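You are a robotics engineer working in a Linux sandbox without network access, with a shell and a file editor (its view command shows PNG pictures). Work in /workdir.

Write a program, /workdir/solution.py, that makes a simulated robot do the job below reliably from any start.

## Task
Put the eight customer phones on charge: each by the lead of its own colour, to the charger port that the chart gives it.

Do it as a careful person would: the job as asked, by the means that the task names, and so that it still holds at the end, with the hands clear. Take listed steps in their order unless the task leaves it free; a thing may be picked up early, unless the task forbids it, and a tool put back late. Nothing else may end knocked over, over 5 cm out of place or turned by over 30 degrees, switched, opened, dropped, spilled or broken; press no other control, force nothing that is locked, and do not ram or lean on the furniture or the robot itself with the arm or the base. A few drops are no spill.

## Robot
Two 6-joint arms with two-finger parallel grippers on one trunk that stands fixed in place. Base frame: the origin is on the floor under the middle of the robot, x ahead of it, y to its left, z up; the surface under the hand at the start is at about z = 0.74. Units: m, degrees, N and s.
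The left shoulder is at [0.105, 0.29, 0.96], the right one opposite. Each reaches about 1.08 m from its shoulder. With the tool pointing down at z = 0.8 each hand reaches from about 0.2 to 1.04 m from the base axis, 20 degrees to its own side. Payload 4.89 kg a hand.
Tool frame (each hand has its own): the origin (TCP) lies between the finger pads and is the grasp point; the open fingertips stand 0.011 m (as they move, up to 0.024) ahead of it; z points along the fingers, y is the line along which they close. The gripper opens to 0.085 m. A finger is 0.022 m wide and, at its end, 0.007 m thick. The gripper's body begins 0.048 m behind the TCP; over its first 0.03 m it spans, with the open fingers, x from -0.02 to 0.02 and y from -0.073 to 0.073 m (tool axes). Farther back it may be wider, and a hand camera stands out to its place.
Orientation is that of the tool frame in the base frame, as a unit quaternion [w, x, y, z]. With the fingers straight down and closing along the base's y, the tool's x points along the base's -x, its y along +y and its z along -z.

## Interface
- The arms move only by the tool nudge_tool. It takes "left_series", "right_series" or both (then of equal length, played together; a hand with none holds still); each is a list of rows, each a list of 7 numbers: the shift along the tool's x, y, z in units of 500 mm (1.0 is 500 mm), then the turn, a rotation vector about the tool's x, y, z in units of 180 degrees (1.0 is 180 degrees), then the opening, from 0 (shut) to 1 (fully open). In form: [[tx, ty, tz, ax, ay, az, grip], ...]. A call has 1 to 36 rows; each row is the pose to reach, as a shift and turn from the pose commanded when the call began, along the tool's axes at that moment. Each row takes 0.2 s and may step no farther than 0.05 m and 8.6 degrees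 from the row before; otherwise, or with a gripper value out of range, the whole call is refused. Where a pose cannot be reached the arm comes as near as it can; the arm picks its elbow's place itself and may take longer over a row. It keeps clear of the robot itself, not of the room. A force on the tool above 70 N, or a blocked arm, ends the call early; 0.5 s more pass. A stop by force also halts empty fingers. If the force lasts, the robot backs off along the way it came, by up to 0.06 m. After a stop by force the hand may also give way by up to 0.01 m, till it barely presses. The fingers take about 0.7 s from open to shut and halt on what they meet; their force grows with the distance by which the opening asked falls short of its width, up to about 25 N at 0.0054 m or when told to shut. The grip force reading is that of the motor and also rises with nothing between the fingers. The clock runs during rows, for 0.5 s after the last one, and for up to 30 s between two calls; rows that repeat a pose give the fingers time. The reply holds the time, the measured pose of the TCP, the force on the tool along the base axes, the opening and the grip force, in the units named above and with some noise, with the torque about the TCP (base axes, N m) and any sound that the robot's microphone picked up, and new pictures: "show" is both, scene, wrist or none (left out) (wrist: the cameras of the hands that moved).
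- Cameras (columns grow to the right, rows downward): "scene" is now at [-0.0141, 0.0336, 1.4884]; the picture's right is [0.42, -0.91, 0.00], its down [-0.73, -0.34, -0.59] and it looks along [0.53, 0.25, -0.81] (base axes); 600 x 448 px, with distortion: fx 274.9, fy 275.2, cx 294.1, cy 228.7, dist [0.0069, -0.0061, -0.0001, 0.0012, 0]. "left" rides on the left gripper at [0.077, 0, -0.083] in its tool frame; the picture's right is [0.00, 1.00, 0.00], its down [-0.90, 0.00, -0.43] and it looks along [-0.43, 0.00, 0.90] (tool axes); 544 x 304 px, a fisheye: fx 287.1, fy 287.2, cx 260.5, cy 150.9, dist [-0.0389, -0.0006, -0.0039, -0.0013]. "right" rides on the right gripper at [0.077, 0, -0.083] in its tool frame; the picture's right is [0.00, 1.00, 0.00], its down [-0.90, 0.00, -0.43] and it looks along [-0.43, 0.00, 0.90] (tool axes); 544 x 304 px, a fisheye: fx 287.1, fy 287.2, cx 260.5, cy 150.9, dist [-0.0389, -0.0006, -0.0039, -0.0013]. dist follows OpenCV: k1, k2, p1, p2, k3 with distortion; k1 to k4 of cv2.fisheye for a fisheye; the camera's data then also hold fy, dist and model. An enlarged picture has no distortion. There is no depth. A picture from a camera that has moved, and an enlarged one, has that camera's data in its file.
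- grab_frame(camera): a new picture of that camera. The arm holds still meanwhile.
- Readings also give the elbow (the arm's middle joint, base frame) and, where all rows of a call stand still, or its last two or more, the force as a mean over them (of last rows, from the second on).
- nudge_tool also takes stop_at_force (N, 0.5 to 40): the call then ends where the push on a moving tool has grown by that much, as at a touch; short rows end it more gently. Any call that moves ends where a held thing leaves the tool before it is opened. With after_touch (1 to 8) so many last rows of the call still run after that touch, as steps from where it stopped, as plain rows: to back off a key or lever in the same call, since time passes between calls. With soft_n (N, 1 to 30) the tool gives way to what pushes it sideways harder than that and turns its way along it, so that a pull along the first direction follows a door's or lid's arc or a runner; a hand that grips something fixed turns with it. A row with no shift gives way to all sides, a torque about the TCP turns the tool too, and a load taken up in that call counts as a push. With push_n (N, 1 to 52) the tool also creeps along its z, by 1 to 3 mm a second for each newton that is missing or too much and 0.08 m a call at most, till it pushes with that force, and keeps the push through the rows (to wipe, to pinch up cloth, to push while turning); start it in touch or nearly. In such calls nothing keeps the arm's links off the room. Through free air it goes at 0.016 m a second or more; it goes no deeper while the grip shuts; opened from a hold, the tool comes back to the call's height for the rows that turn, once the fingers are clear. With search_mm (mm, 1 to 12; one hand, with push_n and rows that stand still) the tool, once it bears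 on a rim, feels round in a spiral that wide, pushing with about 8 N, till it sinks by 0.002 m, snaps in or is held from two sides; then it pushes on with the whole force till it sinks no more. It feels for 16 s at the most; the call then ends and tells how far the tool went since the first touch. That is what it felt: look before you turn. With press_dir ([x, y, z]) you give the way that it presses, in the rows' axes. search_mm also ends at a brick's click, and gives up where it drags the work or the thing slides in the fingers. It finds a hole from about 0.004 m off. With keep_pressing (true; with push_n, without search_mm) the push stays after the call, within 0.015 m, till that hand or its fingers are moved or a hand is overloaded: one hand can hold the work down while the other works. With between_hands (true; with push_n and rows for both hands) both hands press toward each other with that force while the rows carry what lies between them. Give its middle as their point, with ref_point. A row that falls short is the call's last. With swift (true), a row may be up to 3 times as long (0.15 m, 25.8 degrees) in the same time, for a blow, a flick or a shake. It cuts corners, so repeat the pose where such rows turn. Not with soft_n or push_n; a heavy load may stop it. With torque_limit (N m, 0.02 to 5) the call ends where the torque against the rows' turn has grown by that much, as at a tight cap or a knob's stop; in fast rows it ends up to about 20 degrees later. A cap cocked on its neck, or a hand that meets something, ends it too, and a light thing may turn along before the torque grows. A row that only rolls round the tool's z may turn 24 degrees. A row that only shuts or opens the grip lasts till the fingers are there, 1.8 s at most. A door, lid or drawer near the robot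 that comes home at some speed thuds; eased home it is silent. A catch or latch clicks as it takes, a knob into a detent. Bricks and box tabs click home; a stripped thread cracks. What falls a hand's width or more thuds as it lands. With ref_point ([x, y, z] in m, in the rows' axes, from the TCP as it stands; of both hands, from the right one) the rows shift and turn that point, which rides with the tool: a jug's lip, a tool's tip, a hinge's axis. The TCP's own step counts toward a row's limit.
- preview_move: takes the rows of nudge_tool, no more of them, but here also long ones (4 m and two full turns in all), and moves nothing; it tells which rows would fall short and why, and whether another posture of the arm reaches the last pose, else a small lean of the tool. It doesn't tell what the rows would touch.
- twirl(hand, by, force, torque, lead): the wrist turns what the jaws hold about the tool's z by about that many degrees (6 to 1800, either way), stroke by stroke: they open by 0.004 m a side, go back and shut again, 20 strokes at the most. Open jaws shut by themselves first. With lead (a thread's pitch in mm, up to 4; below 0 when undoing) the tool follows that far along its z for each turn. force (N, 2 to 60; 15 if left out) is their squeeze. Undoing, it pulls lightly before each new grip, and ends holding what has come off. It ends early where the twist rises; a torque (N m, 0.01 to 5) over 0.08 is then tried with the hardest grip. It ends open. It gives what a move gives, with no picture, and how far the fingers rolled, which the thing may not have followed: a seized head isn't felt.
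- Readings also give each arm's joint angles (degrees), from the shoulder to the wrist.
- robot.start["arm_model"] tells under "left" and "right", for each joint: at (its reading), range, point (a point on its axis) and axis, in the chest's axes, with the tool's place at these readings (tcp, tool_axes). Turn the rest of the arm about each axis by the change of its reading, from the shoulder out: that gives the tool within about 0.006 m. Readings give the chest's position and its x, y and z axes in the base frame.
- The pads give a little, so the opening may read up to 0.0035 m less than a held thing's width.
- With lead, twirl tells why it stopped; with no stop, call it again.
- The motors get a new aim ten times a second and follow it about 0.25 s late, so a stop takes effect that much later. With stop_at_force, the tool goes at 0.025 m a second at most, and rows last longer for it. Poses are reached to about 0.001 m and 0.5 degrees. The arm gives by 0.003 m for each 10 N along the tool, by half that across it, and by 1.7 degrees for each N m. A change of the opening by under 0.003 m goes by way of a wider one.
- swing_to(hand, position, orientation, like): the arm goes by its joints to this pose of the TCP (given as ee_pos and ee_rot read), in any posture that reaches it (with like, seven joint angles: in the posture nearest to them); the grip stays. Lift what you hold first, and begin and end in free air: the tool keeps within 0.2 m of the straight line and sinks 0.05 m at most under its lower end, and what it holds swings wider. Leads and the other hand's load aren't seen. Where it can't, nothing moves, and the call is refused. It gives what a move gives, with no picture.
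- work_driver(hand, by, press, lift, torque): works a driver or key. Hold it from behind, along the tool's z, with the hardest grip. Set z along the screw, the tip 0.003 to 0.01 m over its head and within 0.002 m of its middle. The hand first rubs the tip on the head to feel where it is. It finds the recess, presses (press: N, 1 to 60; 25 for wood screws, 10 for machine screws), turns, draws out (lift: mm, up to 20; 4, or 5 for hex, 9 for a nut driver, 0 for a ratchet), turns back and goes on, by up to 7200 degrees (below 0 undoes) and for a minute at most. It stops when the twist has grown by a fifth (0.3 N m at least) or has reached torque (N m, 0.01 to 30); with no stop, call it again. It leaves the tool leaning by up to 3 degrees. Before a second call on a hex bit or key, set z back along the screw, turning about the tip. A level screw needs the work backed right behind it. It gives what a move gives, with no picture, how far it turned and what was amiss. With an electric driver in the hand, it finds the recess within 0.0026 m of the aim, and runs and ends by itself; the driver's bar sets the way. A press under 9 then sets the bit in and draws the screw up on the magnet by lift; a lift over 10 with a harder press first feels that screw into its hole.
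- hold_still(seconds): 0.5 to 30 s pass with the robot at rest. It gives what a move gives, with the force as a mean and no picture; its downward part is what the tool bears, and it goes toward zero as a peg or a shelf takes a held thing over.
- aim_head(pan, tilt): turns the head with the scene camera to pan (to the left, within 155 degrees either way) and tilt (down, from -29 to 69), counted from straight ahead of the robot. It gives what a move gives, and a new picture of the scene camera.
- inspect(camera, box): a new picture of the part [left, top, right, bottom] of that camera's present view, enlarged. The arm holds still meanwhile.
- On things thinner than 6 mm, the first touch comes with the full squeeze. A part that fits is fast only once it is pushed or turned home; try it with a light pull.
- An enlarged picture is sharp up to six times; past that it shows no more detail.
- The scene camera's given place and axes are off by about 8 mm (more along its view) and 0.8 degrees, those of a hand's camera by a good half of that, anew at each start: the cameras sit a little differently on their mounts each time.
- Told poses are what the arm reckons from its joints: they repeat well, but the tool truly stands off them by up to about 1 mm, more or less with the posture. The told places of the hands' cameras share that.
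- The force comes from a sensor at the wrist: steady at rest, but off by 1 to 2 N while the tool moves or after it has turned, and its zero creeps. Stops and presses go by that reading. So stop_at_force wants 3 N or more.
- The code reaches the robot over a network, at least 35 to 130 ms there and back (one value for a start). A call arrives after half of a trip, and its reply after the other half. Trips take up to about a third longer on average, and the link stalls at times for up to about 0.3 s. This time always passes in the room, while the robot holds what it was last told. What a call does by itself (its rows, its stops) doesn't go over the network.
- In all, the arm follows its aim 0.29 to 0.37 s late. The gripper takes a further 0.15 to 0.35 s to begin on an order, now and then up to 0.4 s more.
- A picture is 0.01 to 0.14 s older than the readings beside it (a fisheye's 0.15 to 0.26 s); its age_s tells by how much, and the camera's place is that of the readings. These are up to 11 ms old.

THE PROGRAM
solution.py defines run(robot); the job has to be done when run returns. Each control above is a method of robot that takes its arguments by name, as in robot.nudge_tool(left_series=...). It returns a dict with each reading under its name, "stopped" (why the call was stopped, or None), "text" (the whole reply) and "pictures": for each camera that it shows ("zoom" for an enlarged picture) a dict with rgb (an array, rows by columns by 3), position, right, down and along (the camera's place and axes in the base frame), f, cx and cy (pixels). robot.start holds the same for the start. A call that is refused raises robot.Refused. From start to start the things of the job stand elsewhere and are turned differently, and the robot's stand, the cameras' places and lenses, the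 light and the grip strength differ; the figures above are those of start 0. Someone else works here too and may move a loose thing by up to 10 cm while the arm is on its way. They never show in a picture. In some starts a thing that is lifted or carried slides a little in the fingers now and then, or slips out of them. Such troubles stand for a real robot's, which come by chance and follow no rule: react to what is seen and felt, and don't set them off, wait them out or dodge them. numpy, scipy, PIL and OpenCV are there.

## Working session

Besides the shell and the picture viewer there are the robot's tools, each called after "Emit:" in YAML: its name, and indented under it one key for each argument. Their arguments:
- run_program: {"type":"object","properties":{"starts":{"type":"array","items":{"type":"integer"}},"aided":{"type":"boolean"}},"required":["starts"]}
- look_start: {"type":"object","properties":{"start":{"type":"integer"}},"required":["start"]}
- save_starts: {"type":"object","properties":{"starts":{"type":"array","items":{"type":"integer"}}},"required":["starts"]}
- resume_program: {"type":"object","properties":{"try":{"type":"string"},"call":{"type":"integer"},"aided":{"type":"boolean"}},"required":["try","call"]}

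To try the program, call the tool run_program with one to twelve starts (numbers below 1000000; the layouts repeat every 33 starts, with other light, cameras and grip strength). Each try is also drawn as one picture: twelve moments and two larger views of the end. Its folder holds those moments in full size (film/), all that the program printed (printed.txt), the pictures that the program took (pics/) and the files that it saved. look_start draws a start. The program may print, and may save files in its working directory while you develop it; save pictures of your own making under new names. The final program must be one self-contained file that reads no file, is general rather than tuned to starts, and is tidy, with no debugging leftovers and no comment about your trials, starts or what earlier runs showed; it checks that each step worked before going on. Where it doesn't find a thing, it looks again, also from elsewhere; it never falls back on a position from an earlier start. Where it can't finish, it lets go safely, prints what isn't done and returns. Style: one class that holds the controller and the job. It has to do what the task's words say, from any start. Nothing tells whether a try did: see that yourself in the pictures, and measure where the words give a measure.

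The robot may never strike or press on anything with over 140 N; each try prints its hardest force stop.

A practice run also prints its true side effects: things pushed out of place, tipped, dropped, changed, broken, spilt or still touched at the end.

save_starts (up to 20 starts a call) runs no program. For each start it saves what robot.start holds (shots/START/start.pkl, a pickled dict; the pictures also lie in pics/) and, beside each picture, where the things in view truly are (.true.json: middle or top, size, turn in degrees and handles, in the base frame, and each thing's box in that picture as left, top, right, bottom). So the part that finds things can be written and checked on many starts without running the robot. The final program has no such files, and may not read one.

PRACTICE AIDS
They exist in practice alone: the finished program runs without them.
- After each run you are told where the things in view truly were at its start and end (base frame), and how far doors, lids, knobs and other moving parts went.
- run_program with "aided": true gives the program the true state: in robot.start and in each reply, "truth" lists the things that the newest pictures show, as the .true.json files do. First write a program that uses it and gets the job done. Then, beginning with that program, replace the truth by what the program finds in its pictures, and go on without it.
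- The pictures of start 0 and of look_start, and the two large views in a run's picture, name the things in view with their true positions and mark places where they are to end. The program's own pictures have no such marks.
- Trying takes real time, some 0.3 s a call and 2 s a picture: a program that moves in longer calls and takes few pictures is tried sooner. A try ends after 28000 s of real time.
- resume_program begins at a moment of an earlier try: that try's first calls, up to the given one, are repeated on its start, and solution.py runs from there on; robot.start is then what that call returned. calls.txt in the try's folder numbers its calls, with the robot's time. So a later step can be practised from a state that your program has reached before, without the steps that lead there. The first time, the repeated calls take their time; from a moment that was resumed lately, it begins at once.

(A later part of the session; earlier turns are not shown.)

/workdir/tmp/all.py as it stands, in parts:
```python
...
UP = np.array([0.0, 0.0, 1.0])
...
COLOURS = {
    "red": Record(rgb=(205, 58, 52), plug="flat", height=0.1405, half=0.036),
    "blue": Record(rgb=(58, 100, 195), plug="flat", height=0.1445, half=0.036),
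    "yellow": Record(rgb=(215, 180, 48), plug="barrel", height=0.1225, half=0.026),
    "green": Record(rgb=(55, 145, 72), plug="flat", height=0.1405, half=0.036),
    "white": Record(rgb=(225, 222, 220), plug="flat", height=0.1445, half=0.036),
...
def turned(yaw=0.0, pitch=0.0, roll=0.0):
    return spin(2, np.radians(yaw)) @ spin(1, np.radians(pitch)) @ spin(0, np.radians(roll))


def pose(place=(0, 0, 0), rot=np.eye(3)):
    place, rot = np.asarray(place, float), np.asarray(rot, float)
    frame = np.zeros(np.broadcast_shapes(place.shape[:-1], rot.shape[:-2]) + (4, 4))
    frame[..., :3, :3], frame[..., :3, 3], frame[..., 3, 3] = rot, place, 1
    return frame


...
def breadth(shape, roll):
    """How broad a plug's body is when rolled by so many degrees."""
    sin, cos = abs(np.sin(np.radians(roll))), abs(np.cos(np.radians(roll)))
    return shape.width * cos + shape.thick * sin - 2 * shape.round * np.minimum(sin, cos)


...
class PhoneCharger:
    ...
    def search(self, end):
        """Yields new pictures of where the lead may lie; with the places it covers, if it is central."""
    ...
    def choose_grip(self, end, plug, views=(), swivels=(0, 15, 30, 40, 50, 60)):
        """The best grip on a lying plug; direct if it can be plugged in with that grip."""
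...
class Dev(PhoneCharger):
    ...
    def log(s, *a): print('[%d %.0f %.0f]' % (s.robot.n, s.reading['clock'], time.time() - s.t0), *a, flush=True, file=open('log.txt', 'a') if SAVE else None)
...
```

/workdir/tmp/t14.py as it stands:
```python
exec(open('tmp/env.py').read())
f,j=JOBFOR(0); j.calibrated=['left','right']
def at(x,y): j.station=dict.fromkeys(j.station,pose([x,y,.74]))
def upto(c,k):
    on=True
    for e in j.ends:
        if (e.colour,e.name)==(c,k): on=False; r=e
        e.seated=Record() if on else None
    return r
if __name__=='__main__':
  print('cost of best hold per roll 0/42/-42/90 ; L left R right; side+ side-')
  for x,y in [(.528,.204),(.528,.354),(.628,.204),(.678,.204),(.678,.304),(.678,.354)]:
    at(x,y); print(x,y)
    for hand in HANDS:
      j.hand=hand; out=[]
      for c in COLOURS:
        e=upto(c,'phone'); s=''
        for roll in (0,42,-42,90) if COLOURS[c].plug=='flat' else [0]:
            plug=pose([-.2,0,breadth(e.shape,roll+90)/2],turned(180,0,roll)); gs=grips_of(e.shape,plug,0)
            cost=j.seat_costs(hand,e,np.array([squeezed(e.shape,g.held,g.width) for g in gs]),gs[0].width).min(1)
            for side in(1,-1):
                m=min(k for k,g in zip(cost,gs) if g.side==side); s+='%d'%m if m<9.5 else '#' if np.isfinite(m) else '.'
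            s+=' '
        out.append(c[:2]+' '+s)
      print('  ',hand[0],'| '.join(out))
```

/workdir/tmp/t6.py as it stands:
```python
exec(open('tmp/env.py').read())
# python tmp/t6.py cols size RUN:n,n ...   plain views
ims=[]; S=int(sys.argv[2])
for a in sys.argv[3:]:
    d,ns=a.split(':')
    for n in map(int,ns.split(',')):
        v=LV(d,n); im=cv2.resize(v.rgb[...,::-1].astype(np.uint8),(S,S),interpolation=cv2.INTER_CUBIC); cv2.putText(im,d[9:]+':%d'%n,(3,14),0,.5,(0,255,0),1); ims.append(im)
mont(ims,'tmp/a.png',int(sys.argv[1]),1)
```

Emit:
run_program:
  starts: [107,112,118,2,3,8,25,114]

```text
start 107: the program ran to its end; ended at 851 s after 517 calls; force stops 0; side effects: wj green lead b is still touched; picture: runs/014_start107/film.png
truly, at the start (base frame, m): red lead middle [0.898, 0.594, 0.742]; red charger plug middle [0.895, 0.493, 0.744], turned 9.0 degrees; red phone plug middle [0.932, 0.499, 0.744], turned 101.0 degrees; blue lead middle [0.837, 0.483, 0.742]; blue phone plug middle [0.9, 0.407, 0.744], turned 127.0 degrees; yellow lead middle [0.758, 0.61, 0.742]; yellow charger plug middle [0.702, 0.526, 0.744], turned -23.0 degrees; yellow phone plug middle [0.737, 0.51, 0.745], turned -65.0 degrees; green lead middle [0.575, 0.535, 0.742]; green charger plug middle [0.553, 0.436, 0.744], turned -1.0 degrees; green phone plug middle [0.591, 0.435, 0.744], turned 92.0 degrees; white lead middle [0.572, 0.116, 0.742]; white charger plug middle [0.549, 0.214, 0.744], turned 3.0 degrees; white phone plug middle [0.587, 0.215, 0.744], turned 85.0 degrees; orange lead middle [0.722, 0.017, 0.743]; orange charger plug middle [0.709, 0.117, 0.744], turned -2.0 degrees
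truly, at the end (base frame, m): red lead middle [0.732, 0.374, 0.86]; red charger plug middle [0.678, 0.38, 0.814], turned -89.0 degrees; red phone plug middle [0.788, 0.423, 0.893], turned -89.0 degrees; blue lead middle [0.742, 0.433, 0.878]; blue charger plug middle [0.678, 0.409, 0.813], turned -90.0 degrees; blue phone plug middle [0.788, 0.389, 0.897], turned 92.0 degrees; yellow lead middle [0.738, 0.371, 0.86]; yellow charger plug middle [0.678, 0.319, 0.814], turned -90.0 degrees; yellow phone plug middle [0.788, 0.355, 0.873], turned -18.0 degrees; green lead middle [0.74, 0.329, 0.878]; green charger plug middle [0.678, 0.349, 0.813], turned -89.0 degrees; green phone plug middle [0.788, 0.321, 0.909], turned 90.0 degrees; white lead middle [0.572, 0.116, 0.742]; white charger plug middle [0.549, 0.214, 0.744], turned 3.0 degrees; white phone plug middle [0.587, 0.215, 0.744], turned 85.0 degrees; orange lead middle [0.722, 0.017, 0.743]
The red lead: there is no room to lay it out.
The red lead: it has shifted in the fingers.
The blue lead: there is no room to lay it out.
The blue lead: there is no room to lay it out.
END seated 7 pics 132 real 2028 lay:reph T:there_is_no_room lay:reph T:it_has_shifted_in lay:reph lay:reph lay:reph lay:reph lay:reph lay:blph lay:blph lay:blph lay:blph T:there_is_no_room lay:blph T:there_is_no_room lay:grph lay:grph CRASH

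start 112: the program ran to its end; ended at 802 s after 491 calls; force stops 0; side effects: none; picture: runs/014_start112/film.png
truly, at the start (base frame, m): red lead middle [0.761, 0.561, 0.742]; red charger plug middle [0.785, 0.463, 0.744], turned 25.0 degrees; red phone plug middle [0.819, 0.479, 0.744], turned 116.0 degrees; blue lead middle [0.703, 0.531, 0.742]; blue charger plug middle [0.703, 0.43, 0.744], turned 11.0 degrees; blue phone plug middle [0.74, 0.437, 0.744], turned 99.0 degrees; yellow lead middle [0.593, 0.522, 0.742]; yellow charger plug middle [0.621, 0.424, 0.744], turned 26.0 degrees; yellow phone plug middle [0.655, 0.44, 0.745], turned -16.0 degrees; green lead middle [0.503, 0.555, 0.742]; green charger plug middle [0.44, 0.476, 0.744], turned -28.0 degrees; green phone plug middle [0.474, 0.458, 0.744], turned 65.0 degrees; white lead middle [0.544, -0.006, 0.743]; white charger plug middle [0.477, 0.068, 0.744], turned 31.0 degrees; white phone plug middle [0.509, 0.089, 0.744], turned -163.0 degrees; orange lead middle [0.576, -0.089, 0.742]
truly, at the end (base frame, m): red lead middle [0.631, 0.378, 0.86]; red charger plug middle [0.579, 0.33, 0.814], turned -90.0 degrees; red phone plug middle [0.688, 0.373, 0.893], turned 89.0 degrees; blue lead middle [0.645, 0.387, 0.881]; blue charger plug middle [0.578, 0.359, 0.813], turned -90.0 degrees; blue phone plug middle [0.688, 0.339, 0.897], turned 92.0 degrees; yellow lead middle [0.643, 0.313, 0.858]; yellow charger plug middle [0.578, 0.269, 0.814], turned -90.0 degrees; yellow phone plug middle [0.688, 0.305, 0.873], turned 128.0 degrees; green lead middle [0.634, 0.28, 0.873]; green charger plug middle [0.578, 0.299, 0.814], turned -90.0 degrees; green phone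 plug middle [0.688, 0.271, 0.893], turned 90.0 degrees; white lead middle [0.544, -0.006, 0.743]; white charger plug middle [0.477, 0.068, 0.744], turned 31.0 degrees; white phone plug middle [0.509, 0.089, 0.744], turned -163.0 degrees; orange lead middle [0.576, -0.089, 0.742]
The red lead: its plug did not go into the socket.
The green lead: there is no room to lay it out.
END seated 8 pics 121 real 1951 lay:reph lay:reph lay:reph lay:reph lay:reph lay:reph MISS:reph MISS:reph T:its_plug_did_not lay:reph lay:blph lay:blph lay:blph lay:grph lay:grph T:there_is_no_room

start 118: the program ran to its end; ended at 817 s after 485 calls; force stops 0; side effects: none; picture: runs/014_start118/film.png
truly, at the start (base frame, m): red lead middle [0.87, 0.503, 0.742]; red charger plug middle [0.837, 0.407, 0.744], turned -8.0 degrees; red phone plug middle [0.875, 0.402, 0.744], turned 84.0 degrees; blue lead middle [0.74, 0.552, 0.742]; blue charger plug middle [0.709, 0.469, 0.744], turned -4.0 degrees; blue phone plug middle [0.747, 0.467, 0.744], turned 125.0 degrees; yellow lead middle [0.681, 0.475, 0.742]; yellow charger plug middle [0.698, 0.39, 0.744], turned -4.0 degrees; yellow phone plug middle [0.736, 0.387, 0.745], turned 179.0 degrees; green lead middle [0.547, 0.373, 0.742]; green charger plug middle [0.523, 0.275, 0.744], turned -3.0 degrees; green phone plug middle [0.561, 0.273, 0.744], turned 91.0 degrees; white lead middle [0.501, 0.041, 0.742]; white charger plug middle [0.479, 0.14, 0.744], turned 2.0 degrees; white phone plug middle [0.517, 0.141, 0.744], turned 83.0 degrees; orange lead middle [0.656, -0.083, 0.742]
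truly, at the end (base frame, m): red lead middle [0.711, 0.322, 0.883]; red charger plug middle [0.628, 0.279, 0.814], turned -91.0 degrees; red phone plug middle [0.737, 0.323, 0.893], turned 93.0 degrees; blue lead middle [0.664, 0.314, 0.877]; blue charger plug middle [0.628, 0.309, 0.814], turned -89.0 degrees; blue phone plug middle [0.738, 0.289, 0.897], turned 87.0 degrees; yellow lead middle [0.696, 0.199, 0.896]; yellow charger plug middle [0.628, 0.219, 0.814], turned -92.0 degrees; yellow phone plug middle [0.739, 0.255, 0.873], turned -9.0 degrees; green lead middle [0.651, 0.223, 0.885]; green charger plug middle [0.628, 0.249, 0.814], turned -89.0 degrees; green phone plug middle [0.738, 0.221, 0.893], turned 90.0 degrees; white lead middle [0.499, 0.041, 0.742]; white charger plug middle [0.482, 0.139, 0.744], turned -5.0 degrees; white phone plug middle [0.517, 0.141, 0.744], turned 96.0 degrees; orange lead middle [0.656, -0.083, 0.742]
The blue lead: there is no room to lay it out.
The blue lead: there is no room to lay it out.
The green lead: it has shifted in the fingers.
END seated 8 pics 120 real 2024 lay:reph lay:reph lay:blph lay:blph T:there_is_no_room lay:blph T:there_is_no_room lay:grph lay:grph lay:grph lay:grph lay:grph lay:grph MISS:grph T:it_has_shifted_in lay:grph

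start 2: the program ran to its end; ended at 835 s after 495 calls; force stops 0; side effects: none; picture: runs/014_start2/film.png
truly, at the start (base frame, m): red lead middle [0.862, 0.517, 0.744]; red charger plug middle [0.856, 0.417, 0.745], turned 7.0 degrees; red phone plug middle [0.894, 0.422, 0.744], turned 33.0 degrees; blue lead middle [0.813, 0.479, 0.742]; blue charger plug middle [0.747, 0.402, 0.744], turned -30.0 degrees; blue phone plug middle [0.78, 0.384, 0.744], turned 74.0 degrees; yellow lead middle [0.632, 0.483, 0.742]; yellow charger plug middle [0.622, 0.382, 0.744], turned 6.0 degrees; yellow phone plug middle [0.66, 0.384, 0.745], turned -37.0 degrees; green lead middle [0.479, 0.368, 0.742]; green charger plug middle [0.444, 0.273, 0.744], turned -9.0 degrees; green phone plug middle [0.482, 0.267, 0.744], turned 84.0 degrees; white lead middle [0.483, 0.023, 0.742]; white charger plug middle [0.512, 0.12, 0.744], turned -28.0 degrees; white phone plug middle [0.546, 0.102, 0.744], turned 54.0 degrees; orange lead middle [0.658, -0.081, 0.742]
truly, at the end (base frame, m): red lead middle [0.392, 0.313, 0.751]; red charger plug middle [0.418, 0.224, 0.747], turned -48.0 degrees; red phone plug middle [0.466, 0.407, 0.745], turned 69.0 degrees; blue lead middle [0.567, 0.26, 0.778]; blue charger plug middle [0.628, 0.309, 0.813], turned 88.0 degrees; blue phone plug middle [0.501, 0.12, 0.746], turned -27.0 degrees; yellow lead middle [0.71, 0.248, 0.872]; yellow charger plug middle [0.628, 0.219, 0.814], turned -90.0 degrees; yellow phone plug middle [0.739, 0.256, 0.875], turned -62.0 degrees; green lead middle [0.665, 0.243, 0.877]; green charger plug middle [0.628, 0.249, 0.814], turned -88.0 degrees; green phone plug middle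 [0.738, 0.22, 0.893], turned 91.0 degrees; white lead middle [0.484, 0.033, 0.742]; white charger plug middle [0.522, 0.134, 0.744], turned -32.0 degrees; white phone plug middle [0.546, 0.102, 0.744], turned 143.0 degrees; orange lead middle [0.658, -0.081, 0.742]
The green lead: there is no room to lay it out.
END seated 5 pics 120 real 2045 lay:reph lay:reph lay:reph lay:reph lay:reph lay:reph lay:reph UNPLUG:rech lay:blph lay:blph lay:blph lay:blph UNPLUG:blch lay:grph lay:grph T:there_is_no_room

start 3: the program ran to its end; ended at 850 s after 514 calls; force stops 0; side effects: none; picture: runs/014_start3/film.png
truly, at the start (base frame, m): red lead middle [0.889, 0.466, 0.743]; red charger plug middle [0.861, 0.369, 0.744], turned -5.0 degrees; red phone plug middle [0.899, 0.365, 0.744], turned 130.0 degrees; blue lead middle [0.858, 0.509, 0.743]; blue charger plug middle [0.784, 0.438, 0.744], turned -37.0 degrees; blue phone plug middle [0.814, 0.421, 0.745], turned -127.0 degrees; yellow lead middle [0.767, 0.494, 0.742]; yellow charger plug middle [0.694, 0.424, 0.744], turned -36.0 degrees; yellow phone plug middle [0.724, 0.401, 0.745], turned -128.0 degrees; green lead middle [0.577, 0.373, 0.742]; green charger plug middle [0.545, 0.277, 0.744], turned -7.0 degrees; green phone plug middle [0.583, 0.272, 0.744], turned 86.0 degrees; white lead middle [0.587, -0.078, 0.742]; white charger plug middle [0.518, -0.005, 0.744], turned 32.0 degrees; white phone plug middle [0.55, 0.015, 0.744], turned 114.0 degrees; orange lead middle [0.763, -0.057, 0.742]
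truly, at the end (base frame, m): red lead middle [0.714, 0.32, 0.911]; red charger plug middle [0.679, 0.28, 0.814], turned -90.0 degrees; red phone plug middle [0.788, 0.323, 0.893], turned -90.0 degrees; blue lead middle [0.723, 0.285, 0.861]; blue charger plug middle [0.678, 0.31, 0.815], turned -89.0 degrees; blue phone plug middle [0.788, 0.289, 0.897], turned 93.0 degrees; yellow lead middle [0.711, 0.261, 0.858]; yellow charger plug middle [0.678, 0.219, 0.814], turned -90.0 degrees; yellow phone plug middle [0.788, 0.255, 0.873], turned 49.0 degrees; green lead middle [0.624, 0.249, 0.78]; green charger plug middle [0.678, 0.249, 0.813], turned -91.0 degrees; green phone plug middle [0.523, 0.166, 0.745], turned -85.0 degrees; white lead middle [0.587, -0.078, 0.742]; white charger plug middle [0.518, -0.005, 0.744], turned 32.0 degrees; white phone plug middle [0.55, 0.015, 0.744], turned 114.0 degrees; orange lead middle [0.762, -0.057, 0.742]
The red lead: there is no room to lay it out.
END seated 7 pics 134 real 2202 lay:reph lay:reph lay:reph lay:reph lay:reph T:there_is_no_room lay:blph lay:blph lay:blph lay:blph UNPLUG:grch lay:grph lay:grph lay:grph lay:grph CRASH

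start 8: the program ran to its end; ended at 721 s after 438 calls; force stops 0; side effects: none; picture: runs/014_start8/film.png
truly, at the start (base frame, m): red lead middle [0.897, 0.594, 0.742]; red charger plug middle [0.895, 0.493, 0.744], turned 9.0 degrees; red phone plug middle [0.932, 0.499, 0.744], turned 101.0 degrees; blue lead middle [0.837, 0.484, 0.742]; blue phone plug middle [0.9, 0.408, 0.744], turned 127.0 degrees; yellow lead middle [0.758, 0.61, 0.742]; yellow charger plug middle [0.702, 0.526, 0.744], turned -23.0 degrees; yellow phone plug middle [0.736, 0.51, 0.745], turned -65.0 degrees; green lead middle [0.574, 0.535, 0.742]; green charger plug middle [0.553, 0.436, 0.744], turned -1.0 degrees; green phone plug middle [0.591, 0.436, 0.744], turned 92.0 degrees; white lead middle [0.572, 0.116, 0.742]; white charger plug middle [0.549, 0.214, 0.744], turned 3.0 degrees; white phone plug middle [0.586, 0.216, 0.744], turned 85.0 degrees; orange lead middle [0.722, 0.018, 0.743]; orange charger plug middle [0.709, 0.117, 0.744], turned -2.0 degrees
truly, at the end (base frame, m): red lead middle [0.644, 0.402, 0.778]; red charger plug middle [0.678, 0.379, 0.814], turned -89.0 degrees; red phone plug middle [0.532, 0.34, 0.745], turned -106.0 degrees; blue lead middle [0.764, 0.418, 0.888]; blue phone plug middle [0.788, 0.39, 0.897], turned -88.0 degrees; yellow lead middle [0.735, 0.371, 0.862]; yellow charger plug middle [0.678, 0.319, 0.814], turned -90.0 degrees; yellow phone plug middle [0.788, 0.356, 0.873], turned 43.0 degrees; green lead middle [0.752, 0.373, 0.887]; green charger plug middle [0.678, 0.349, 0.814], turned -90.0 degrees; green phone plug middle [0.789, 0.321, 0.893], turned -91.0 degrees; white lead middle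 [0.572, 0.116, 0.742]; white charger plug middle [0.549, 0.214, 0.744], turned 3.0 degrees; white phone plug middle [0.586, 0.216, 0.744], turned 85.0 degrees; orange lead middle [0.722, 0.018, 0.743]; orange charger plug middle [0.709, 0.117, 0.744], turned -2.0 degrees
The red lead: the arm did not arrive (stopped in row 8 (left hand): the held thing left the tool; the commanded pose is now the measured one).
The red lead: there is no room to lay it out.
END seated 7 pics 106 real 1763 T:the_arm_did_not lay:reph lay:reph lay:reph lay:reph lay:reph lay:reph lay:reph T:there_is_no_room lay:blph lay:blph lay:blph lay:grph lay:grph

start 25: the program ran to its end; ended at 820 s after 480 calls; force stops 0; side effects: none; picture: runs/014_start25/film.png
truly, at the start (base frame, m): red lead middle [0.793, 0.502, 0.743]; red charger plug middle [0.725, 0.421, 0.745], turned -30.0 degrees; red phone plug middle [0.788, 0.4, 0.744], turned 9.0 degrees; blue lead middle [0.736, 0.439, 0.742]; blue phone plug middle [0.758, 0.343, 0.744], turned 131.0 degrees; yellow lead middle [0.407, 0.436, 0.744]; yellow charger plug middle [0.455, 0.348, 0.744], turned 37.0 degrees; yellow phone plug middle [0.485, 0.368, 0.745], turned -141.0 degrees; green lead middle [0.379, 0.446, 0.744]; green charger plug middle [0.339, 0.353, 0.745], turned -8.0 degrees; green phone plug middle [0.378, 0.344, 0.745], turned -102.0 degrees; white lead middle [0.334, 0.005, 0.742]; white charger plug middle [0.357, 0.103, 0.744], turned -24.0 degrees; white phone plug middle [0.392, 0.087, 0.744], turned 57.0 degrees; orange lead middle [0.676, -0.047, 0.76]; orange charger plug middle [0.672, 0.039, 0.744], turned -4.0 degrees
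truly, at the end (base frame, m): red lead middle [0.481, 0.221, 0.798]; red charger plug middle [0.528, 0.279, 0.814], turned -90.0 degrees; red phone plug middle [0.472, 0.168, 0.747], turned 55.0 degrees; blue lead middle [0.589, 0.292, 0.871]; blue charger plug middle [0.528, 0.309, 0.814], turned -88.0 degrees; blue phone plug middle [0.639, 0.289, 0.898], turned 91.0 degrees; yellow lead middle [0.573, 0.271, 0.868]; yellow charger plug middle [0.529, 0.219, 0.814], turned -90.0 degrees; yellow phone plug middle [0.638, 0.255, 0.874], turned -161.0 degrees; green lead middle [0.529, 0.305, 0.841]; green charger plug middle [0.473, 0.323, 0.758], turned 106.0 degrees; green phone plug middle [0.479, 0.298, 0.763], turned 11.0 degrees; white lead middle [0.333, 0.005, 0.742]; white charger plug middle [0.357, 0.103, 0.744], turned -24.0 degrees; white phone plug middle [0.392, 0.087, 0.744], turned 139.0 degrees; orange lead middle [0.669, -0.047, 0.758]
The red lead: no free way for the arm.
The red lead: its plug did not go into the socket.
The red lead: it has shifted in the fingers.
The blue lead: there is no room to lay it out.
The blue lead: its plug did not go into the socket.
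The green lead was not found where it can be gripped.
END seated 5 pics 136 real 2260 T:no_free_way_for lay:reph lay:reph MISS:reph MISS:reph MISS:reph T:its_plug_did_not lay:reph T:it_has_shifted_in lay:reph UNPLUG:rech lay:blph T:there_is_no_room lay:blph MISS:blph T:its_plug_did_not lay:blph MISS:blph CABLE:grch CABLE:grch CABLE:grch

start 114: the program ran to its end; ended at 812 s after 489 calls; force stops 0; side effects: none; picture: runs/014_start114/film.png
truly, at the start (base frame, m): red lead middle [0.778, 0.584, 0.742]; red charger plug middle [0.726, 0.497, 0.745], turned -20.0 degrees; red phone plug middle [0.762, 0.484, 0.744], turned 80.0 degrees; blue lead middle [0.685, 0.48, 0.743]; blue charger plug middle [0.73, 0.424, 0.744], turned 1.0 degrees; blue phone plug middle [0.768, 0.425, 0.744], turned 142.0 degrees; yellow lead middle [0.601, 0.519, 0.742]; yellow charger plug middle [0.635, 0.423, 0.744], turned 30.0 degrees; yellow phone plug middle [0.669, 0.442, 0.745], turned -57.0 degrees; green lead middle [0.452, 0.541, 0.742]; green charger plug middle [0.448, 0.441, 0.744], turned 9.0 degrees; green phone plug middle [0.486, 0.446, 0.744], turned 102.0 degrees; white lead middle [0.433, -0.005, 0.742]; white charger plug middle [0.402, 0.09, 0.744], turned 8.0 degrees; white phone plug middle [0.439, 0.095, 0.744], turned 89.0 degrees; orange lead middle [0.546, -0.065, 0.743]
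truly, at the end (base frame, m): red lead middle [0.623, 0.338, 0.868]; red charger plug middle [0.528, 0.329, 0.814], turned -89.0 degrees; red phone plug middle [0.638, 0.374, 0.893], turned -92.0 degrees; blue lead middle [0.364, 0.27, 0.769]; blue charger plug middle [0.341, 0.328, 0.744], turned 116.0 degrees; blue phone plug middle [0.362, 0.226, 0.745], turned 132.0 degrees; yellow lead middle [0.627, 0.276, 0.863]; yellow charger plug middle [0.528, 0.268, 0.814], turned 89.0 degrees; yellow phone plug middle [0.638, 0.305, 0.873], turned -2.0 degrees; green lead middle [0.603, 0.319, 0.891]; green charger plug middle [0.528, 0.299, 0.814], turned 92.0 degrees; green phone plug middle [0.638, 0.271, 0.893], turned -88.0 degrees; white lead middle [0.433, -0.005, 0.742]; white charger plug middle [0.402, 0.09, 0.744], turned 8.0 degrees; white phone plug middle [0.439, 0.095, 0.744], turned 89.0 degrees; orange lead middle [0.546, -0.065, 0.743]
The green lead: it slipped out of the fingers.
The blue lead has come out of the charger.
The green lead: no free way for the arm.
END seated 6 pics 126 real 2028 lay:reph lay:reph lay:blph lay:blph lay:blph lay:blph lay:blph lay:blph lay:blph lay:blph T:it_slipped_out_of T:no_free_way_for lay:grph lay:grph
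```

```bash
cd /workdir; cat > tmp/t19.py <<'E'
import re,sys,glob,numpy as np
N=lambda s:[float(x) for x in s.split()]
for f in sorted(glob.glob('/workdir/runs/%s_start*/log.txt'%sys.argv[1])):
    out=''
    for l in open(f):
        m=re.search(r'===== (\w+)',l)
        if m: col=m.group(1)
        m=re.search(r'X (\w+) ?(\S*) ?\[([^\]]*)\](?: \[([^\]]*)\])?(.*)',l)
        if not m: continue
        k,tag,a,b,rest=m.groups(); a=N(a)
        if tag=='free': F0=a[2]; out+='\n%s %s'%(f.split('/')[-2][9:],col[:2])
        elif k=='still': out+=' %s%.1f(%s)'%(tag[0].upper(),a[2]-F0,rest.strip()[1:])
        elif k=='in': out+=' | h%.1f'%a[2]+'*'*('True' in rest)
        elif k=='side': out+=' y%.1f'%a[1]+'~'*('None' in rest)
        elif k=='leant': out+=' f%.1f'%N(b)[1]
    print(out[1:])
E
python tmp/t19.py 014
```

```text
107 re | h4.8 H-0.2(54) y2.7 f-5.7 A1.3(55) | h5.3 H2.1(56) y-3.2 f3.1 A1.9(57)
107 bl | h6.7 H-9.4(92) y2.7 f-2.4 A-9.2(93) | h5.5 H-9.4(94) y-3.8 f2.4 A-9.0(95)
107 ye | h4.5 H-4.1(109) y2.3 f-5.1 A-2.7(110) | h5.2 H-3.8(111) y-2.7 f2.9 A-3.0(112)
107 gr | h4.3 H-10.0(128) y2.7 f-0.4 A-8.1(129) | h4.3 H-9.6(130) y-2.7 f1.4 A-7.9(131)
112 re | h4.8 H2.7(45) y13.8~ f-2.5 A2.1(46) | h0.4 H2.9(47) y-12.9~ f3.1 A1.9(48)
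112 bl | h3.6 H0.7(80) y4.1 f-2.4 A2.3(81) | h5.0 H2.4(82) y-2.0 f3.2 A2.4(83)
112 ye | h3.8 H-0.5(95) y2.2 f-3.5 A1.4(96) | h4.6 H0.9(97) y-2.3 f4.5 A1.3(98)
112 gr | h3.9 H1.1(117) y3.3 f-2.8 A2.7(118) | h5.0 H3.2(119) y-2.2 f3.1 A3.6(120)
114 re | h5.1 H0.7(32) y2.8 f-4.4 A1.5(33) | h5.3 H1.8(34) y-3.3 f3.3 A1.6(35)
114 ye | h3.7 H0.2(79) y1.7 f-4.8 A1.1(80) | h4.0 H0.6(81) y-2.8 f3.3 A2.2(82)
114 gr | h5.6 H-2.0(122) y3.2 f-3.5 A-1.4(123) | h3.9 H-4.3(124) y-3.1 f1.4 A-2.0(125)
118 re | h4.2 H-2.8(33) y2.8 f-2.7 A-0.9(34) | h5.2 H-0.2(35) y-2.4 f4.8 A-0.7(36)
118 bl | h4.8 H-1.2(58) y5.4 f-0.6 A-1.3(59) | h5.7 H-0.3(60) y-14.5~ f0.1 A-0.7(61)
118 ye | h4.3 H-1.6(73) y3.5 f-3.1 A-0.6(74) | h4.2 H-1.5(75) y-2.7 f2.4 A-0.7(76)
118 gr | h3.6 H-3.0(108) y8.3 f-1.5 A-1.3(109) | h6.4 H-1.1(110) y-13.8~ f0.4 A-0.8(111)
2 ye | h4.7 H-1.9(97) y3.3 f-3.1 A-1.3(98) | h4.8 H-1.6(99) y-1.7 f5.4 A-1.1(100)
2 gr | h5.7 H-4.5(116) y4.6 f-3.2 A-4.3(117) | h5.4 H-3.5(118) y-2.0 f1.1 A-4.2(119)
25 re | h5.2 H2.4(35) y14.4~ f-0.2 A2.1(36) | h0.5 H2.6(37) y-14.8~ f0.8 A2.0(38)
25 bl | h5.0 H0.8(87) y10.0 f-2.8 A1.4(88) | h3.9 H1.5(89) y-13.7~ f-0.2 A1.2(90)
25 ye | h3.7 H-1.0(110) y1.5 f-5.2 A-0.5(111) | h4.0 H-0.3(112) y-3.1 f4.5 A0.0(113)
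3 re | h4.8 H-4.4(43) y6.2 f-0.2 A-2.0(44) | h16.0 H-6.3(45) y-11.4 f2.5 A-1.9(46)
3 bl | h3.5 H-5.4(79) y7.0 f-0.5 A-3.3(80) | h6.2 H-2.6(81) y-14.9~ f-0.2 A-2.9(82)
3 ye | h5.1 H-3.9(94) y5.7 f-2.8 A-2.8(95) | h9.4 H-2.6(96) y-11.6 f5.2 A-2.6(97)
8 bl | h3.8 H-3.1(68) y2.7 f-1.9 A-2.0(69) | h3.1 H-3.1(70) y-3.6 f2.4 A-2.0(71)
8 ye | h4.5 H1.8(83) y3.8 f-2.6 A3.1(84) | h5.0 H2.1(85) y-1.8 f2.7 A2.4(86)
8 gr | h5.4 H0.0(102) y2.3 f-2.4 A0.2(103) | h5.2 H1.4(104) y-3.9 f4.6 A1.2(105)
```

```bash
cd /workdir; python tmp/t6.py 8 230 014_start107:54,55,56,57,92,93,94,95,109,110,111,112,128,129,130,131 014_start112:45,46,47,48,80,81,82,83 014_start3:43,44,45,46,79,80,81,82,94,95,96,97 014_start25:35,36,37,38,87,88,89,90 014_start118:108,109,110,111
```

```text
(no output)
```

View /workdir/tmp/a.png

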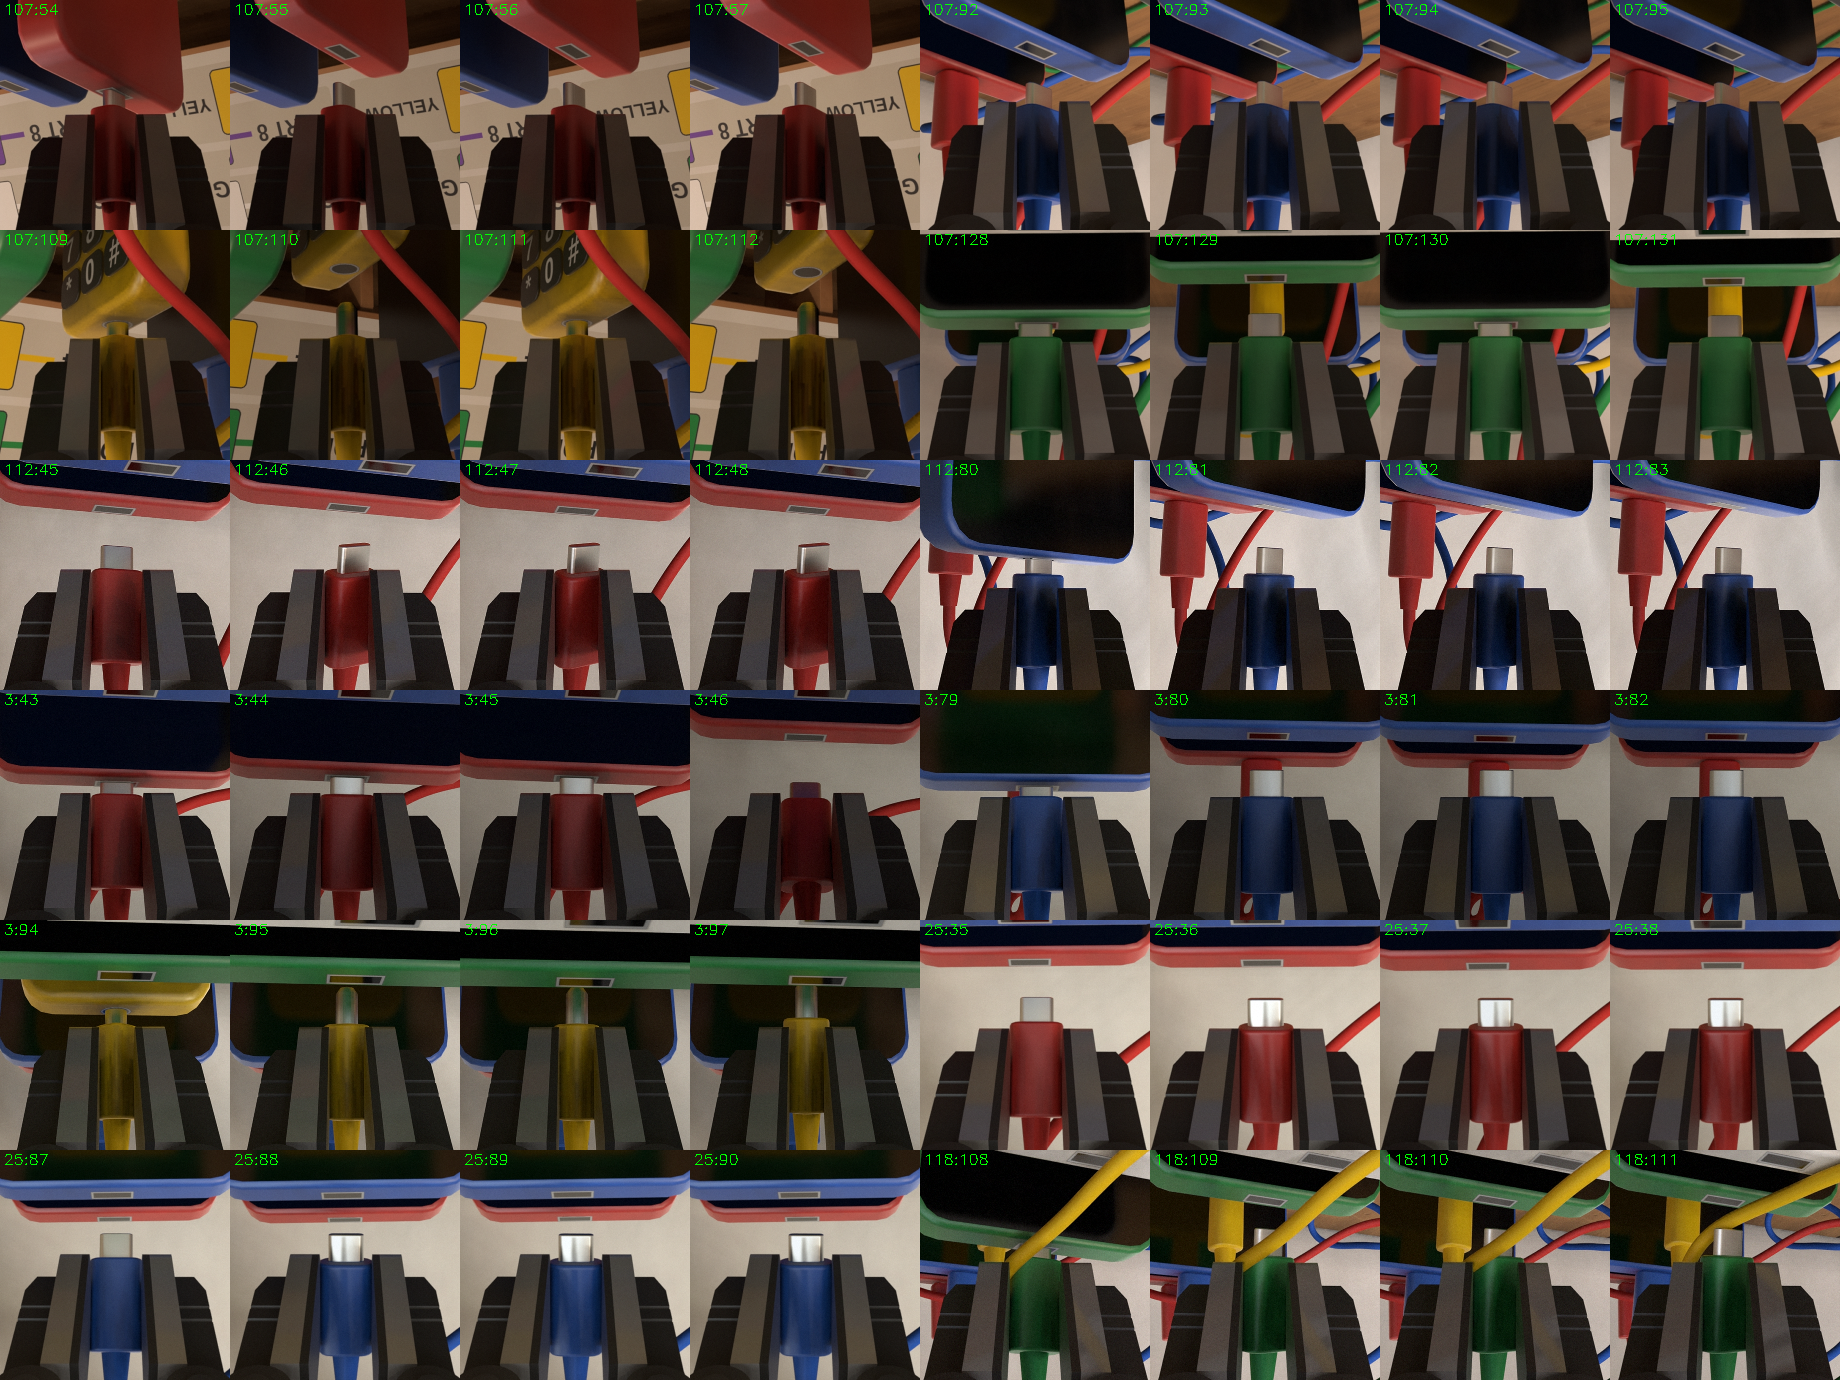

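```bash
cd /workdir; sed -i 's/a\[2\]-F0/a[2]/' tmp/t19.py; python tmp/t19.py 014 | sed -E 's/ [yf]-?[0-9.]+~?//g'; cat > tmp/t20.py <<'E'
import re,sys,glob,numpy as np
port=dict(zip('blue red green yellow orange pink white purple'.split(),105-30*np.arange(8)))
N=lambda s:[float(x) for x in s.replace('|','').split()]
rows=[]
for f in sorted(glob.glob('/workdir/runs/%s_start*/log.txt'%sys.argv[1])):
    pend=None; c=None
    for l in open(f):
        m=re.search(r'===== (\w+)',l)
        if m: col=m.group(1); pend=None; c=None
        def P(p):
            b=np.degrees(np.arctan2(p[1]-port[col],p[0]))%360
            return 'b%.0f r%.0f d%+.0f [%.0f]'%(b,np.hypot(p[0],p[1]-port[col]),(p[3]-b+180)%360-180,(p[5]+70)%180-70)
        m=re.search(r'measured \[.*\] \(([^)]*)\)',l)
        if m: p=N(m.group(1))
        m=re.search(r'CURL (\S+)',l)
        if m: c=float(m.group(1))
        m=re.search(r'RELEASE \(([^)]*)\)',l)
        if m and c is not None: q=N(m.group(1)); pend=P(p)+' > '+P(q)+' z%.0f'%q[2]; c=None
        if 'no room' in l: c=None
        m=re.search(r'GRIP (?:phone \w+ direct (\d)|None)',l)
        if m and pend: print(f.split('/')[-2][9:],col[:2],pend,'>',P(p),{'1':'*','0':'',None:'NONE'}[m.group(1)]); pend=None
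E
python tmp/t20.py 014
```

```text
107 re | h4.8 H-2.4(54) A-0.9(55) | h5.3 H-0.1(56) A-0.3(57)
107 bl | h6.7 H-0.5(92) A-0.3(93) | h5.5 H-0.5(94) A-0.1(95)
107 ye | h4.5 H-1.6(109) A-0.2(110) | h5.2 H-1.3(111) A-0.5(112)
107 gr | h4.3 H-2.6(128) A-0.7(129) | h4.3 H-2.2(130) A-0.5(131)
112 re | h4.8 H-0.5(45) A-1.1(46) | h0.4 H-0.3(47) A-1.3(48)
112 bl | h3.6 H-2.2(80) A-0.6(81) | h5.0 H-0.5(82) A-0.5(83)
112 ye | h3.8 H-2.4(95) A-0.5(96) | h4.6 H-1.0(97) A-0.6(98)
112 gr | h3.9 H-2.1(117) A-0.5(118) | h5.0 H0.0(119) A0.4(120)
114 re | h5.1 H-1.3(32) A-0.5(33) | h5.3 H-0.2(34) A-0.4(35)
114 ye | h3.7 H-1.9(79) A-1.0(80) | h4.0 H-1.5(81) A0.1(82)
114 gr | h5.6 H-0.4(122) A0.2(123) | h3.9 H-2.7(124) A-0.4(125)
118 re | h4.2 H-2.7(33) A-0.8(34) | h5.2 H-0.1(35) A-0.6(36)
118 bl | h4.8 H-1.0(58) A-1.1(59) | h5.7 H-0.1(60) A-0.5(61)
118 ye | h4.3 H-1.7(73) A-0.7(74) | h4.2 H-1.6(75) A-0.8(76)
118 gr | h3.6 H-2.5(108) A-0.8(109) | h6.4 H-0.6(110) A-0.3(111)
2 ye | h4.7 H-1.2(97) A-0.6(98) | h4.8 H-0.9(99) A-0.4(100)
2 gr | h5.7 H-0.8(116) A-0.6(117) | h5.4 H0.2(118) A-0.5(119)
25 re | h5.2 H0.2(35) A-0.1(36) | h0.5 H0.4(37) A-0.2(38)
25 bl | h5.0 H-0.8(87) A-0.2(88) | h3.9 H-0.1(89) A-0.4(90)
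25 ye | h3.7 H-1.6(110) A-1.1(111) | h4.0 H-0.9(112) A-0.6(113)
3 re | h4.8 H-2.3(43) A0.1(44) | h16.0 H-4.2(45) A0.2(46)
3 bl | h3.5 H-2.8(79) A-0.7(80) | h6.2 H0.0(81) A-0.3(82)
3 ye | h5.1 H-1.8(94) A-0.7(95) | h9.4 H-0.5(96) A-0.5(97)
8 bl | h3.8 H-1.7(68) A-0.6(69) | h3.1 H-1.7(70) A-0.6(71)
8 ye | h4.5 H-1.6(83) A-0.3(84) | h5.0 H-1.3(85) A-1.0(86)
8 gr | h5.4 H-0.8(102) A-0.6(103) | h5.2 H0.6(104) A0.4(105)
107 re b195 r170 d+13 [43] > b184 r188 d+55 [0] z17 > b179 r184 d+15 [42] *
107 re b179 r184 d+15 [42] > b186 r187 d+57 [14] z16 > b188 r137 d+80 [45] 
107 re b188 r137 d+80 [45] > b184 r202 d+26 [0] z18 > b183 r192 d+50 [42] 
107 re b183 r192 d+50 [42] > b194 r182 d-65 [0] z17 > b210 r92 d-157 [52] 
107 re b210 r92 d-157 [52] > b201 r170 d-90 [0] z19 > b222 r78 d-152 [52] 
107 re b222 r78 d-152 [52] > b176 r183 d-63 [17] z19 > b194 r91 d-137 [56] *
107 bl b196 r167 d-1 [36] > b212 r187 d-56 [0] z18 > b213 r179 d-11 [25] 
107 bl b213 r179 d-11 [25] > b196 r199 d-32 [0] z11 > b210 r163 d-2 [27] 
107 bl b210 r163 d-2 [27] > b183 r183 d+65 [0] z16 > b178 r190 d+15 [24] *
107 gr b206 r208 d-16 [1] > b191 r187 d-56 [0] z7 > b193 r203 d-28 [-4] *
107 gr b193 r203 d-28 [-4] > b180 r203 d-25 [0] z9 > b180 r204 d-21 [-1] *
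112 re b187 r141 d+20 [43] > b207 r187 d-55 [0] z17 > b217 r123 d-11 [27] 
112 re b217 r123 d-11 [27] > b229 r170 d-91 [0] z11 > b230 r175 d-31 [24] *
112 re b230 r175 d-31 [24] > b200 r187 d-55 [0] z10 > b202 r190 d-31 [21] *
112 re b202 r190 d-31 [21] > b211 r182 d-65 [4] z7 > b213 r168 d-24 [16] 
112 re b213 r168 d-24 [16] > b192 r202 d-26 [0] z10 > b191 r172 d-25 [20] 
112 re b191 r172 d-25 [20] > b161 r187 d+56 [0] z7 > b155 r189 d-7 [21] *
112 re b155 r189 d-7 [21] > b228 r169 d-93 [0] z15 > b231 r119 d-8 [-1] *
112 bl b236 r155 d+5 [42] > b183 r187 d+55 [0] z17 > b178 r190 d+16 [41] *
112 bl b178 r190 d+16 [41] > b180 r187 d+57 [0] z18 > b176 r191 d+15 [42] *
112 bl b176 r191 d+15 [42] > b192 r199 d+33 [14] z15 > b190 r196 d+14 [37] *
112 gr b191 r202 d-21 [2] > b182 r187 d+56 [0] z8 > b181 r206 d+8 [6] *
114 re b184 r238 d-5 [100] > b187 r187 d-56 [-54] z16 > b182 r220 d-32 [-54] *
114 re b182 r220 d-32 [-54] > b186 r198 d-34 [-33] z9 > b182 r222 d-33 [-47] *
114 bl b191 r157 d+66 [14] > b201 r182 d-65 [0] z9 > b215 r162 d+165 [0] *
114 bl b215 r162 d+165 [0] > b174 r169 d+93 [0] z4 > b165 r117 d+176 [2] 
114 bl b165 r117 d+176 [2] > b185 r185 d+59 [0] z7 > b199 r99 d+143 [4] 
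114 bl b199 r99 d+143 [4] > b185 r184 d+60 [0] z6 > b198 r103 d+137 [4] 
114 bl b198 r103 d+137 [4] > b193 r198 d+35 [0] z7 > b216 r130 d+102 [7] 
114 bl b216 r130 d+102 [7] > b178 r182 d-65 [0] z8 > b184 r154 d+179 [1] 
114 bl b184 r154 d+179 [1] > b174 r170 d+90 [0] z4 > b156 r105 d-153 [4] 
114 gr b128 r174 d+25 [65] > b156 r187 d+56 [53] z14 > b153 r188 d+21 [65] *
114 gr b153 r188 d+21 [65] > b147 r197 d+35 [53] z13 > b146 r195 d+22 [56] *
118 re b200 r197 d+1 [42] > b177 r188 d+55 [0] z16 > b173 r187 d+15 [42] *
118 re b173 r187 d+15 [42] > b187 r199 d+32 [14] z14 > b184 r188 d+13 [42] *
118 bl b188 r128 d+10 [44] > b175 r187 d+55 [0] z20 > b168 r183 d+17 [10] *
118 gr b219 r205 d+11 [45] > b176 r188 d+56 [0] z22 > b174 r202 d+17 [38] 
118 gr b174 r202 d+17 [38] > b147 r198 d+34 [0] z17 > b147 r212 d+16 [38] 
118 gr b147 r212 d+16 [38] > b183 r187 d-55 [0] z16 > b183 r199 d-14 [43] 
118 gr b183 r199 d-14 [43] > b184 r171 d-86 [0] z18 > b186 r184 d-34 [29] *
118 gr b186 r184 d-34 [29] > b182 r187 d-58 [12] z14 > b183 r192 d-27 [21] *
118 gr b183 r192 d-27 [21] > b180 r184 d-62 [0] z9 > b183 r194 d-28 [19] *
118 gr b183 r194 d-28 [19] > b195 r203 d-27 [0] z18 > b196 r196 d-24 [1] *
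2 re b234 r140 d+6 [44] > b164 r198 d+34 [0] z17 > b162 r195 d+15 [41] 
2 re b162 r195 d+15 [41] > b200 r187 d-58 [0] z18 > b207 r127 d-8 [26] 
2 re b207 r127 d-8 [26] > b203 r172 d-85 [0] z17 > b209 r141 d-32 [16] 
2 re b209 r141 d-32 [16] > b202 r184 d-63 [0] z8 > b203 r181 d-33 [9] 
2 re b203 r181 d-33 [9] > b203 r187 d-56 [0] z7 > b203 r165 d-30 [16] 
2 re b203 r165 d-30 [16] > b209 r198 d-34 [0] z8 > b210 r179 d-22 [11] 
2 re b210 r179 d-22 [11] > b140 r183 d+65 [0] z9 > b133 r194 d-4 [15] NONE
2 bl b229 r159 d+4 [43] > b129 r173 d+87 [0] z17 > b126 r184 d+43 [42] 
2 bl b126 r184 d+43 [42] > b133 r183 d+65 [0] z20 > b131 r186 d+41 [42] 
2 bl b131 r186 d+41 [42] > b134 r184 d+62 [0] z22 > b132 r184 d+39 [42] 
2 bl b132 r184 d+39 [42] > b175 r202 d+26 [0] z24 > b175 r196 d+24 [42] NONE
2 gr b191 r133 d-4 [21] > b185 r187 d+56 [0] z11 > b185 r193 d+12 [1] *
25 re b197 r234 d-7 [-4] > b206 r203 d-25 [0] z6 > b208 r213 d+7 [6] *
25 re b208 r213 d+7 [6] > b203 r187 d-55 [0] z8 > b206 r220 d-5 [-4] *
25 re b206 r220 d-5 [-4] > b217 r172 d-86 [0] z11 > b218 r140 d-56 [93] *
25 re b218 r140 d-56 [93] > b208 r187 d-55 [-58] z12 > b195 r82 d-63 [-1] NONE
25 bl b233 r201 d+11 [-1] > b196 r202 d+27 [0] z5 > b196 r206 d+13 [-1] *
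25 bl b196 r206 d+13 [-1] > b206 r188 d-54 [0] z8 > b207 r193 d-57 [-44] *
3 re b181 r159 d-60 [5] > b230 r170 d-89 [0] z7 > b231 r187 d-54 [12] 
3 re b231 r187 d-54 [12] > b193 r188 d-55 [0] z9 > b194 r190 d-42 [6] *
3 re b194 r190 d-42 [6] > b204 r183 d-64 [0] z7 > b205 r188 d-43 [6] 
3 re b205 r188 d-43 [6] > b204 r198 d-34 [0] z7 > b204 r196 d-33 [4] *
3 bl b222 r234 d-10 [56] > b231 r172 d-85 [0] z17 > b232 r194 d-19 [3] 
3 bl b232 r194 d-19 [3] > b212 r187 d-55 [0] z6 > b214 r201 d-24 [4] *
3 bl b214 r201 d-24 [4] > b203 r188 d-56 [0] z6 > b205 r200 d-30 [4] *
3 bl b205 r200 d-30 [4] > b205 r200 d-30 [0] z6 > b205 r201 d-26 [4] *
3 gr b177 r204 d+9 [56] > b197 r187 d-55 [0] z17 > b198 r196 d-10 [43] 
3 gr b198 r196 d-10 [43] > b222 r172 d-85 [0] z17 > b222 r178 d-20 [21] 
3 gr b222 r178 d-20 [21] > b192 r188 d-55 [0] z10 > b194 r192 d-25 [25] 
3 gr b194 r192 d-25 [25] > b206 r187 d-55 [0] z10 > b207 r186 d-22 [27] 
8 re b179 r127 d+27 [63] > b192 r202 d+26 [0] z15 > b190 r178 d+13 [42] 
8 re b190 r178 d+13 [42] > b203 r187 d-55 [0] z17 > b204 r128 d-5 [30] 
8 re b204 r128 d-5 [30] > b202 r172 d-85 [0] z16 > b200 r140 d-29 [10] 
8 re b200 r140 d-29 [10] > b208 r187 d-55 [0] z8 > b210 r184 d-26 [4] 
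8 re b210 r184 d-26 [4] > b183 r187 d-55 [0] z6 > b184 r174 d-28 [11] *
8 re b184 r174 d-28 [11] > b193 r197 d-34 [0] z8 > b193 r183 d-26 [6] *
8 bl b147 r168 d+9 [56] > b171 r172 d+86 [0] z17 > b165 r184 d+25 [42] *
8 bl b165 r184 d+25 [42] > b137 r187 d+56 [14] z13 > b134 r191 d+23 [50] *
8 bl b134 r191 d+23 [50] > b182 r184 d+62 [0] z19 > b177 r186 d+21 [43] *
8 gr b174 r100 d+37 [2] > b176 r197 d+35 [0] z7 > b176 r179 d+10 [100] *
8 gr b176 r179 d+10 [100] > b193 r187 d-56 [-53] z16 > b199 r177 d-4 [-49] *
```

```bash
cd /workdir; cat > tmp/t21.py <<'E'
__name__='x'; exec(open('tmp/t14.py').read())
j.hand='left'
B=[(120,-25),(140,-25),(160,-25),(180,-25),(180,15),(200,15),(220,15),(240,15)]
for x,y in [(.528,.204),(.528,.354),(.628,.204),(.678,.204),(.678,.354)]:
    at(x,y); out=[]
    for c in COLOURS:
        if COLOURS[c].plug!='flat': continue
        e=upto(c,'phone'); s=''
        for roll in (5,42,90):
            for b,d in B:
                plug=pose(e.other.socket*[1,1,0]+float(sys.argv[1])*turned(b)[:,0]+breadth(e.shape,roll+90)/2*UP,turned(b+d,0,roll))
                g=j.choose_grip(e,plug,swivels=[0]); s+=('#' if g.hand=='left' else 'R') if g and g.direct else '.' if g else '_'
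            s+=' '
        out.append(c[:2]+' '+s)
    print(x,y,'|'.join(out))
E
python tmp/t21.py 0.18
```

```text
0.528 0.204 re #######. #######. #######. |bl #######. #######. #######. |gr #######. #######. #######. |wh ######## .####### ######## |pu ######## .###R### .####### |pi .####### .######R ######## 
0.528 0.354 re #######. #######. #######. |bl #######. #######. #######. |gr #######. #######. #######. |wh ######## ######## ######## |pu ######## .####### .####### |pi ######## .####### ######## 
0.628 0.204 re #######. #######. #######. |bl #######. #######. #######. |gr #######. .###.... #######. |wh R####### .##..... ######## |pu .####### .###.... .####### |pi .######. .RR..... ######## 
0.678 0.204 re #######. ###...#. #######. |bl #######. ###..... #######. |gr #######. .##..... #######. |wh R####### ........ ######## |pu .###RRR# .###.... .####### |pi .RRR.... ........ ######## 
0.678 0.354 re #######. #######. #######. |bl #######. #######. #######. |gr #######. .###.... #######. |wh ######## .###..#. ######## |pu ######## .###.... .####### |pi .####### ........ ######## 
```

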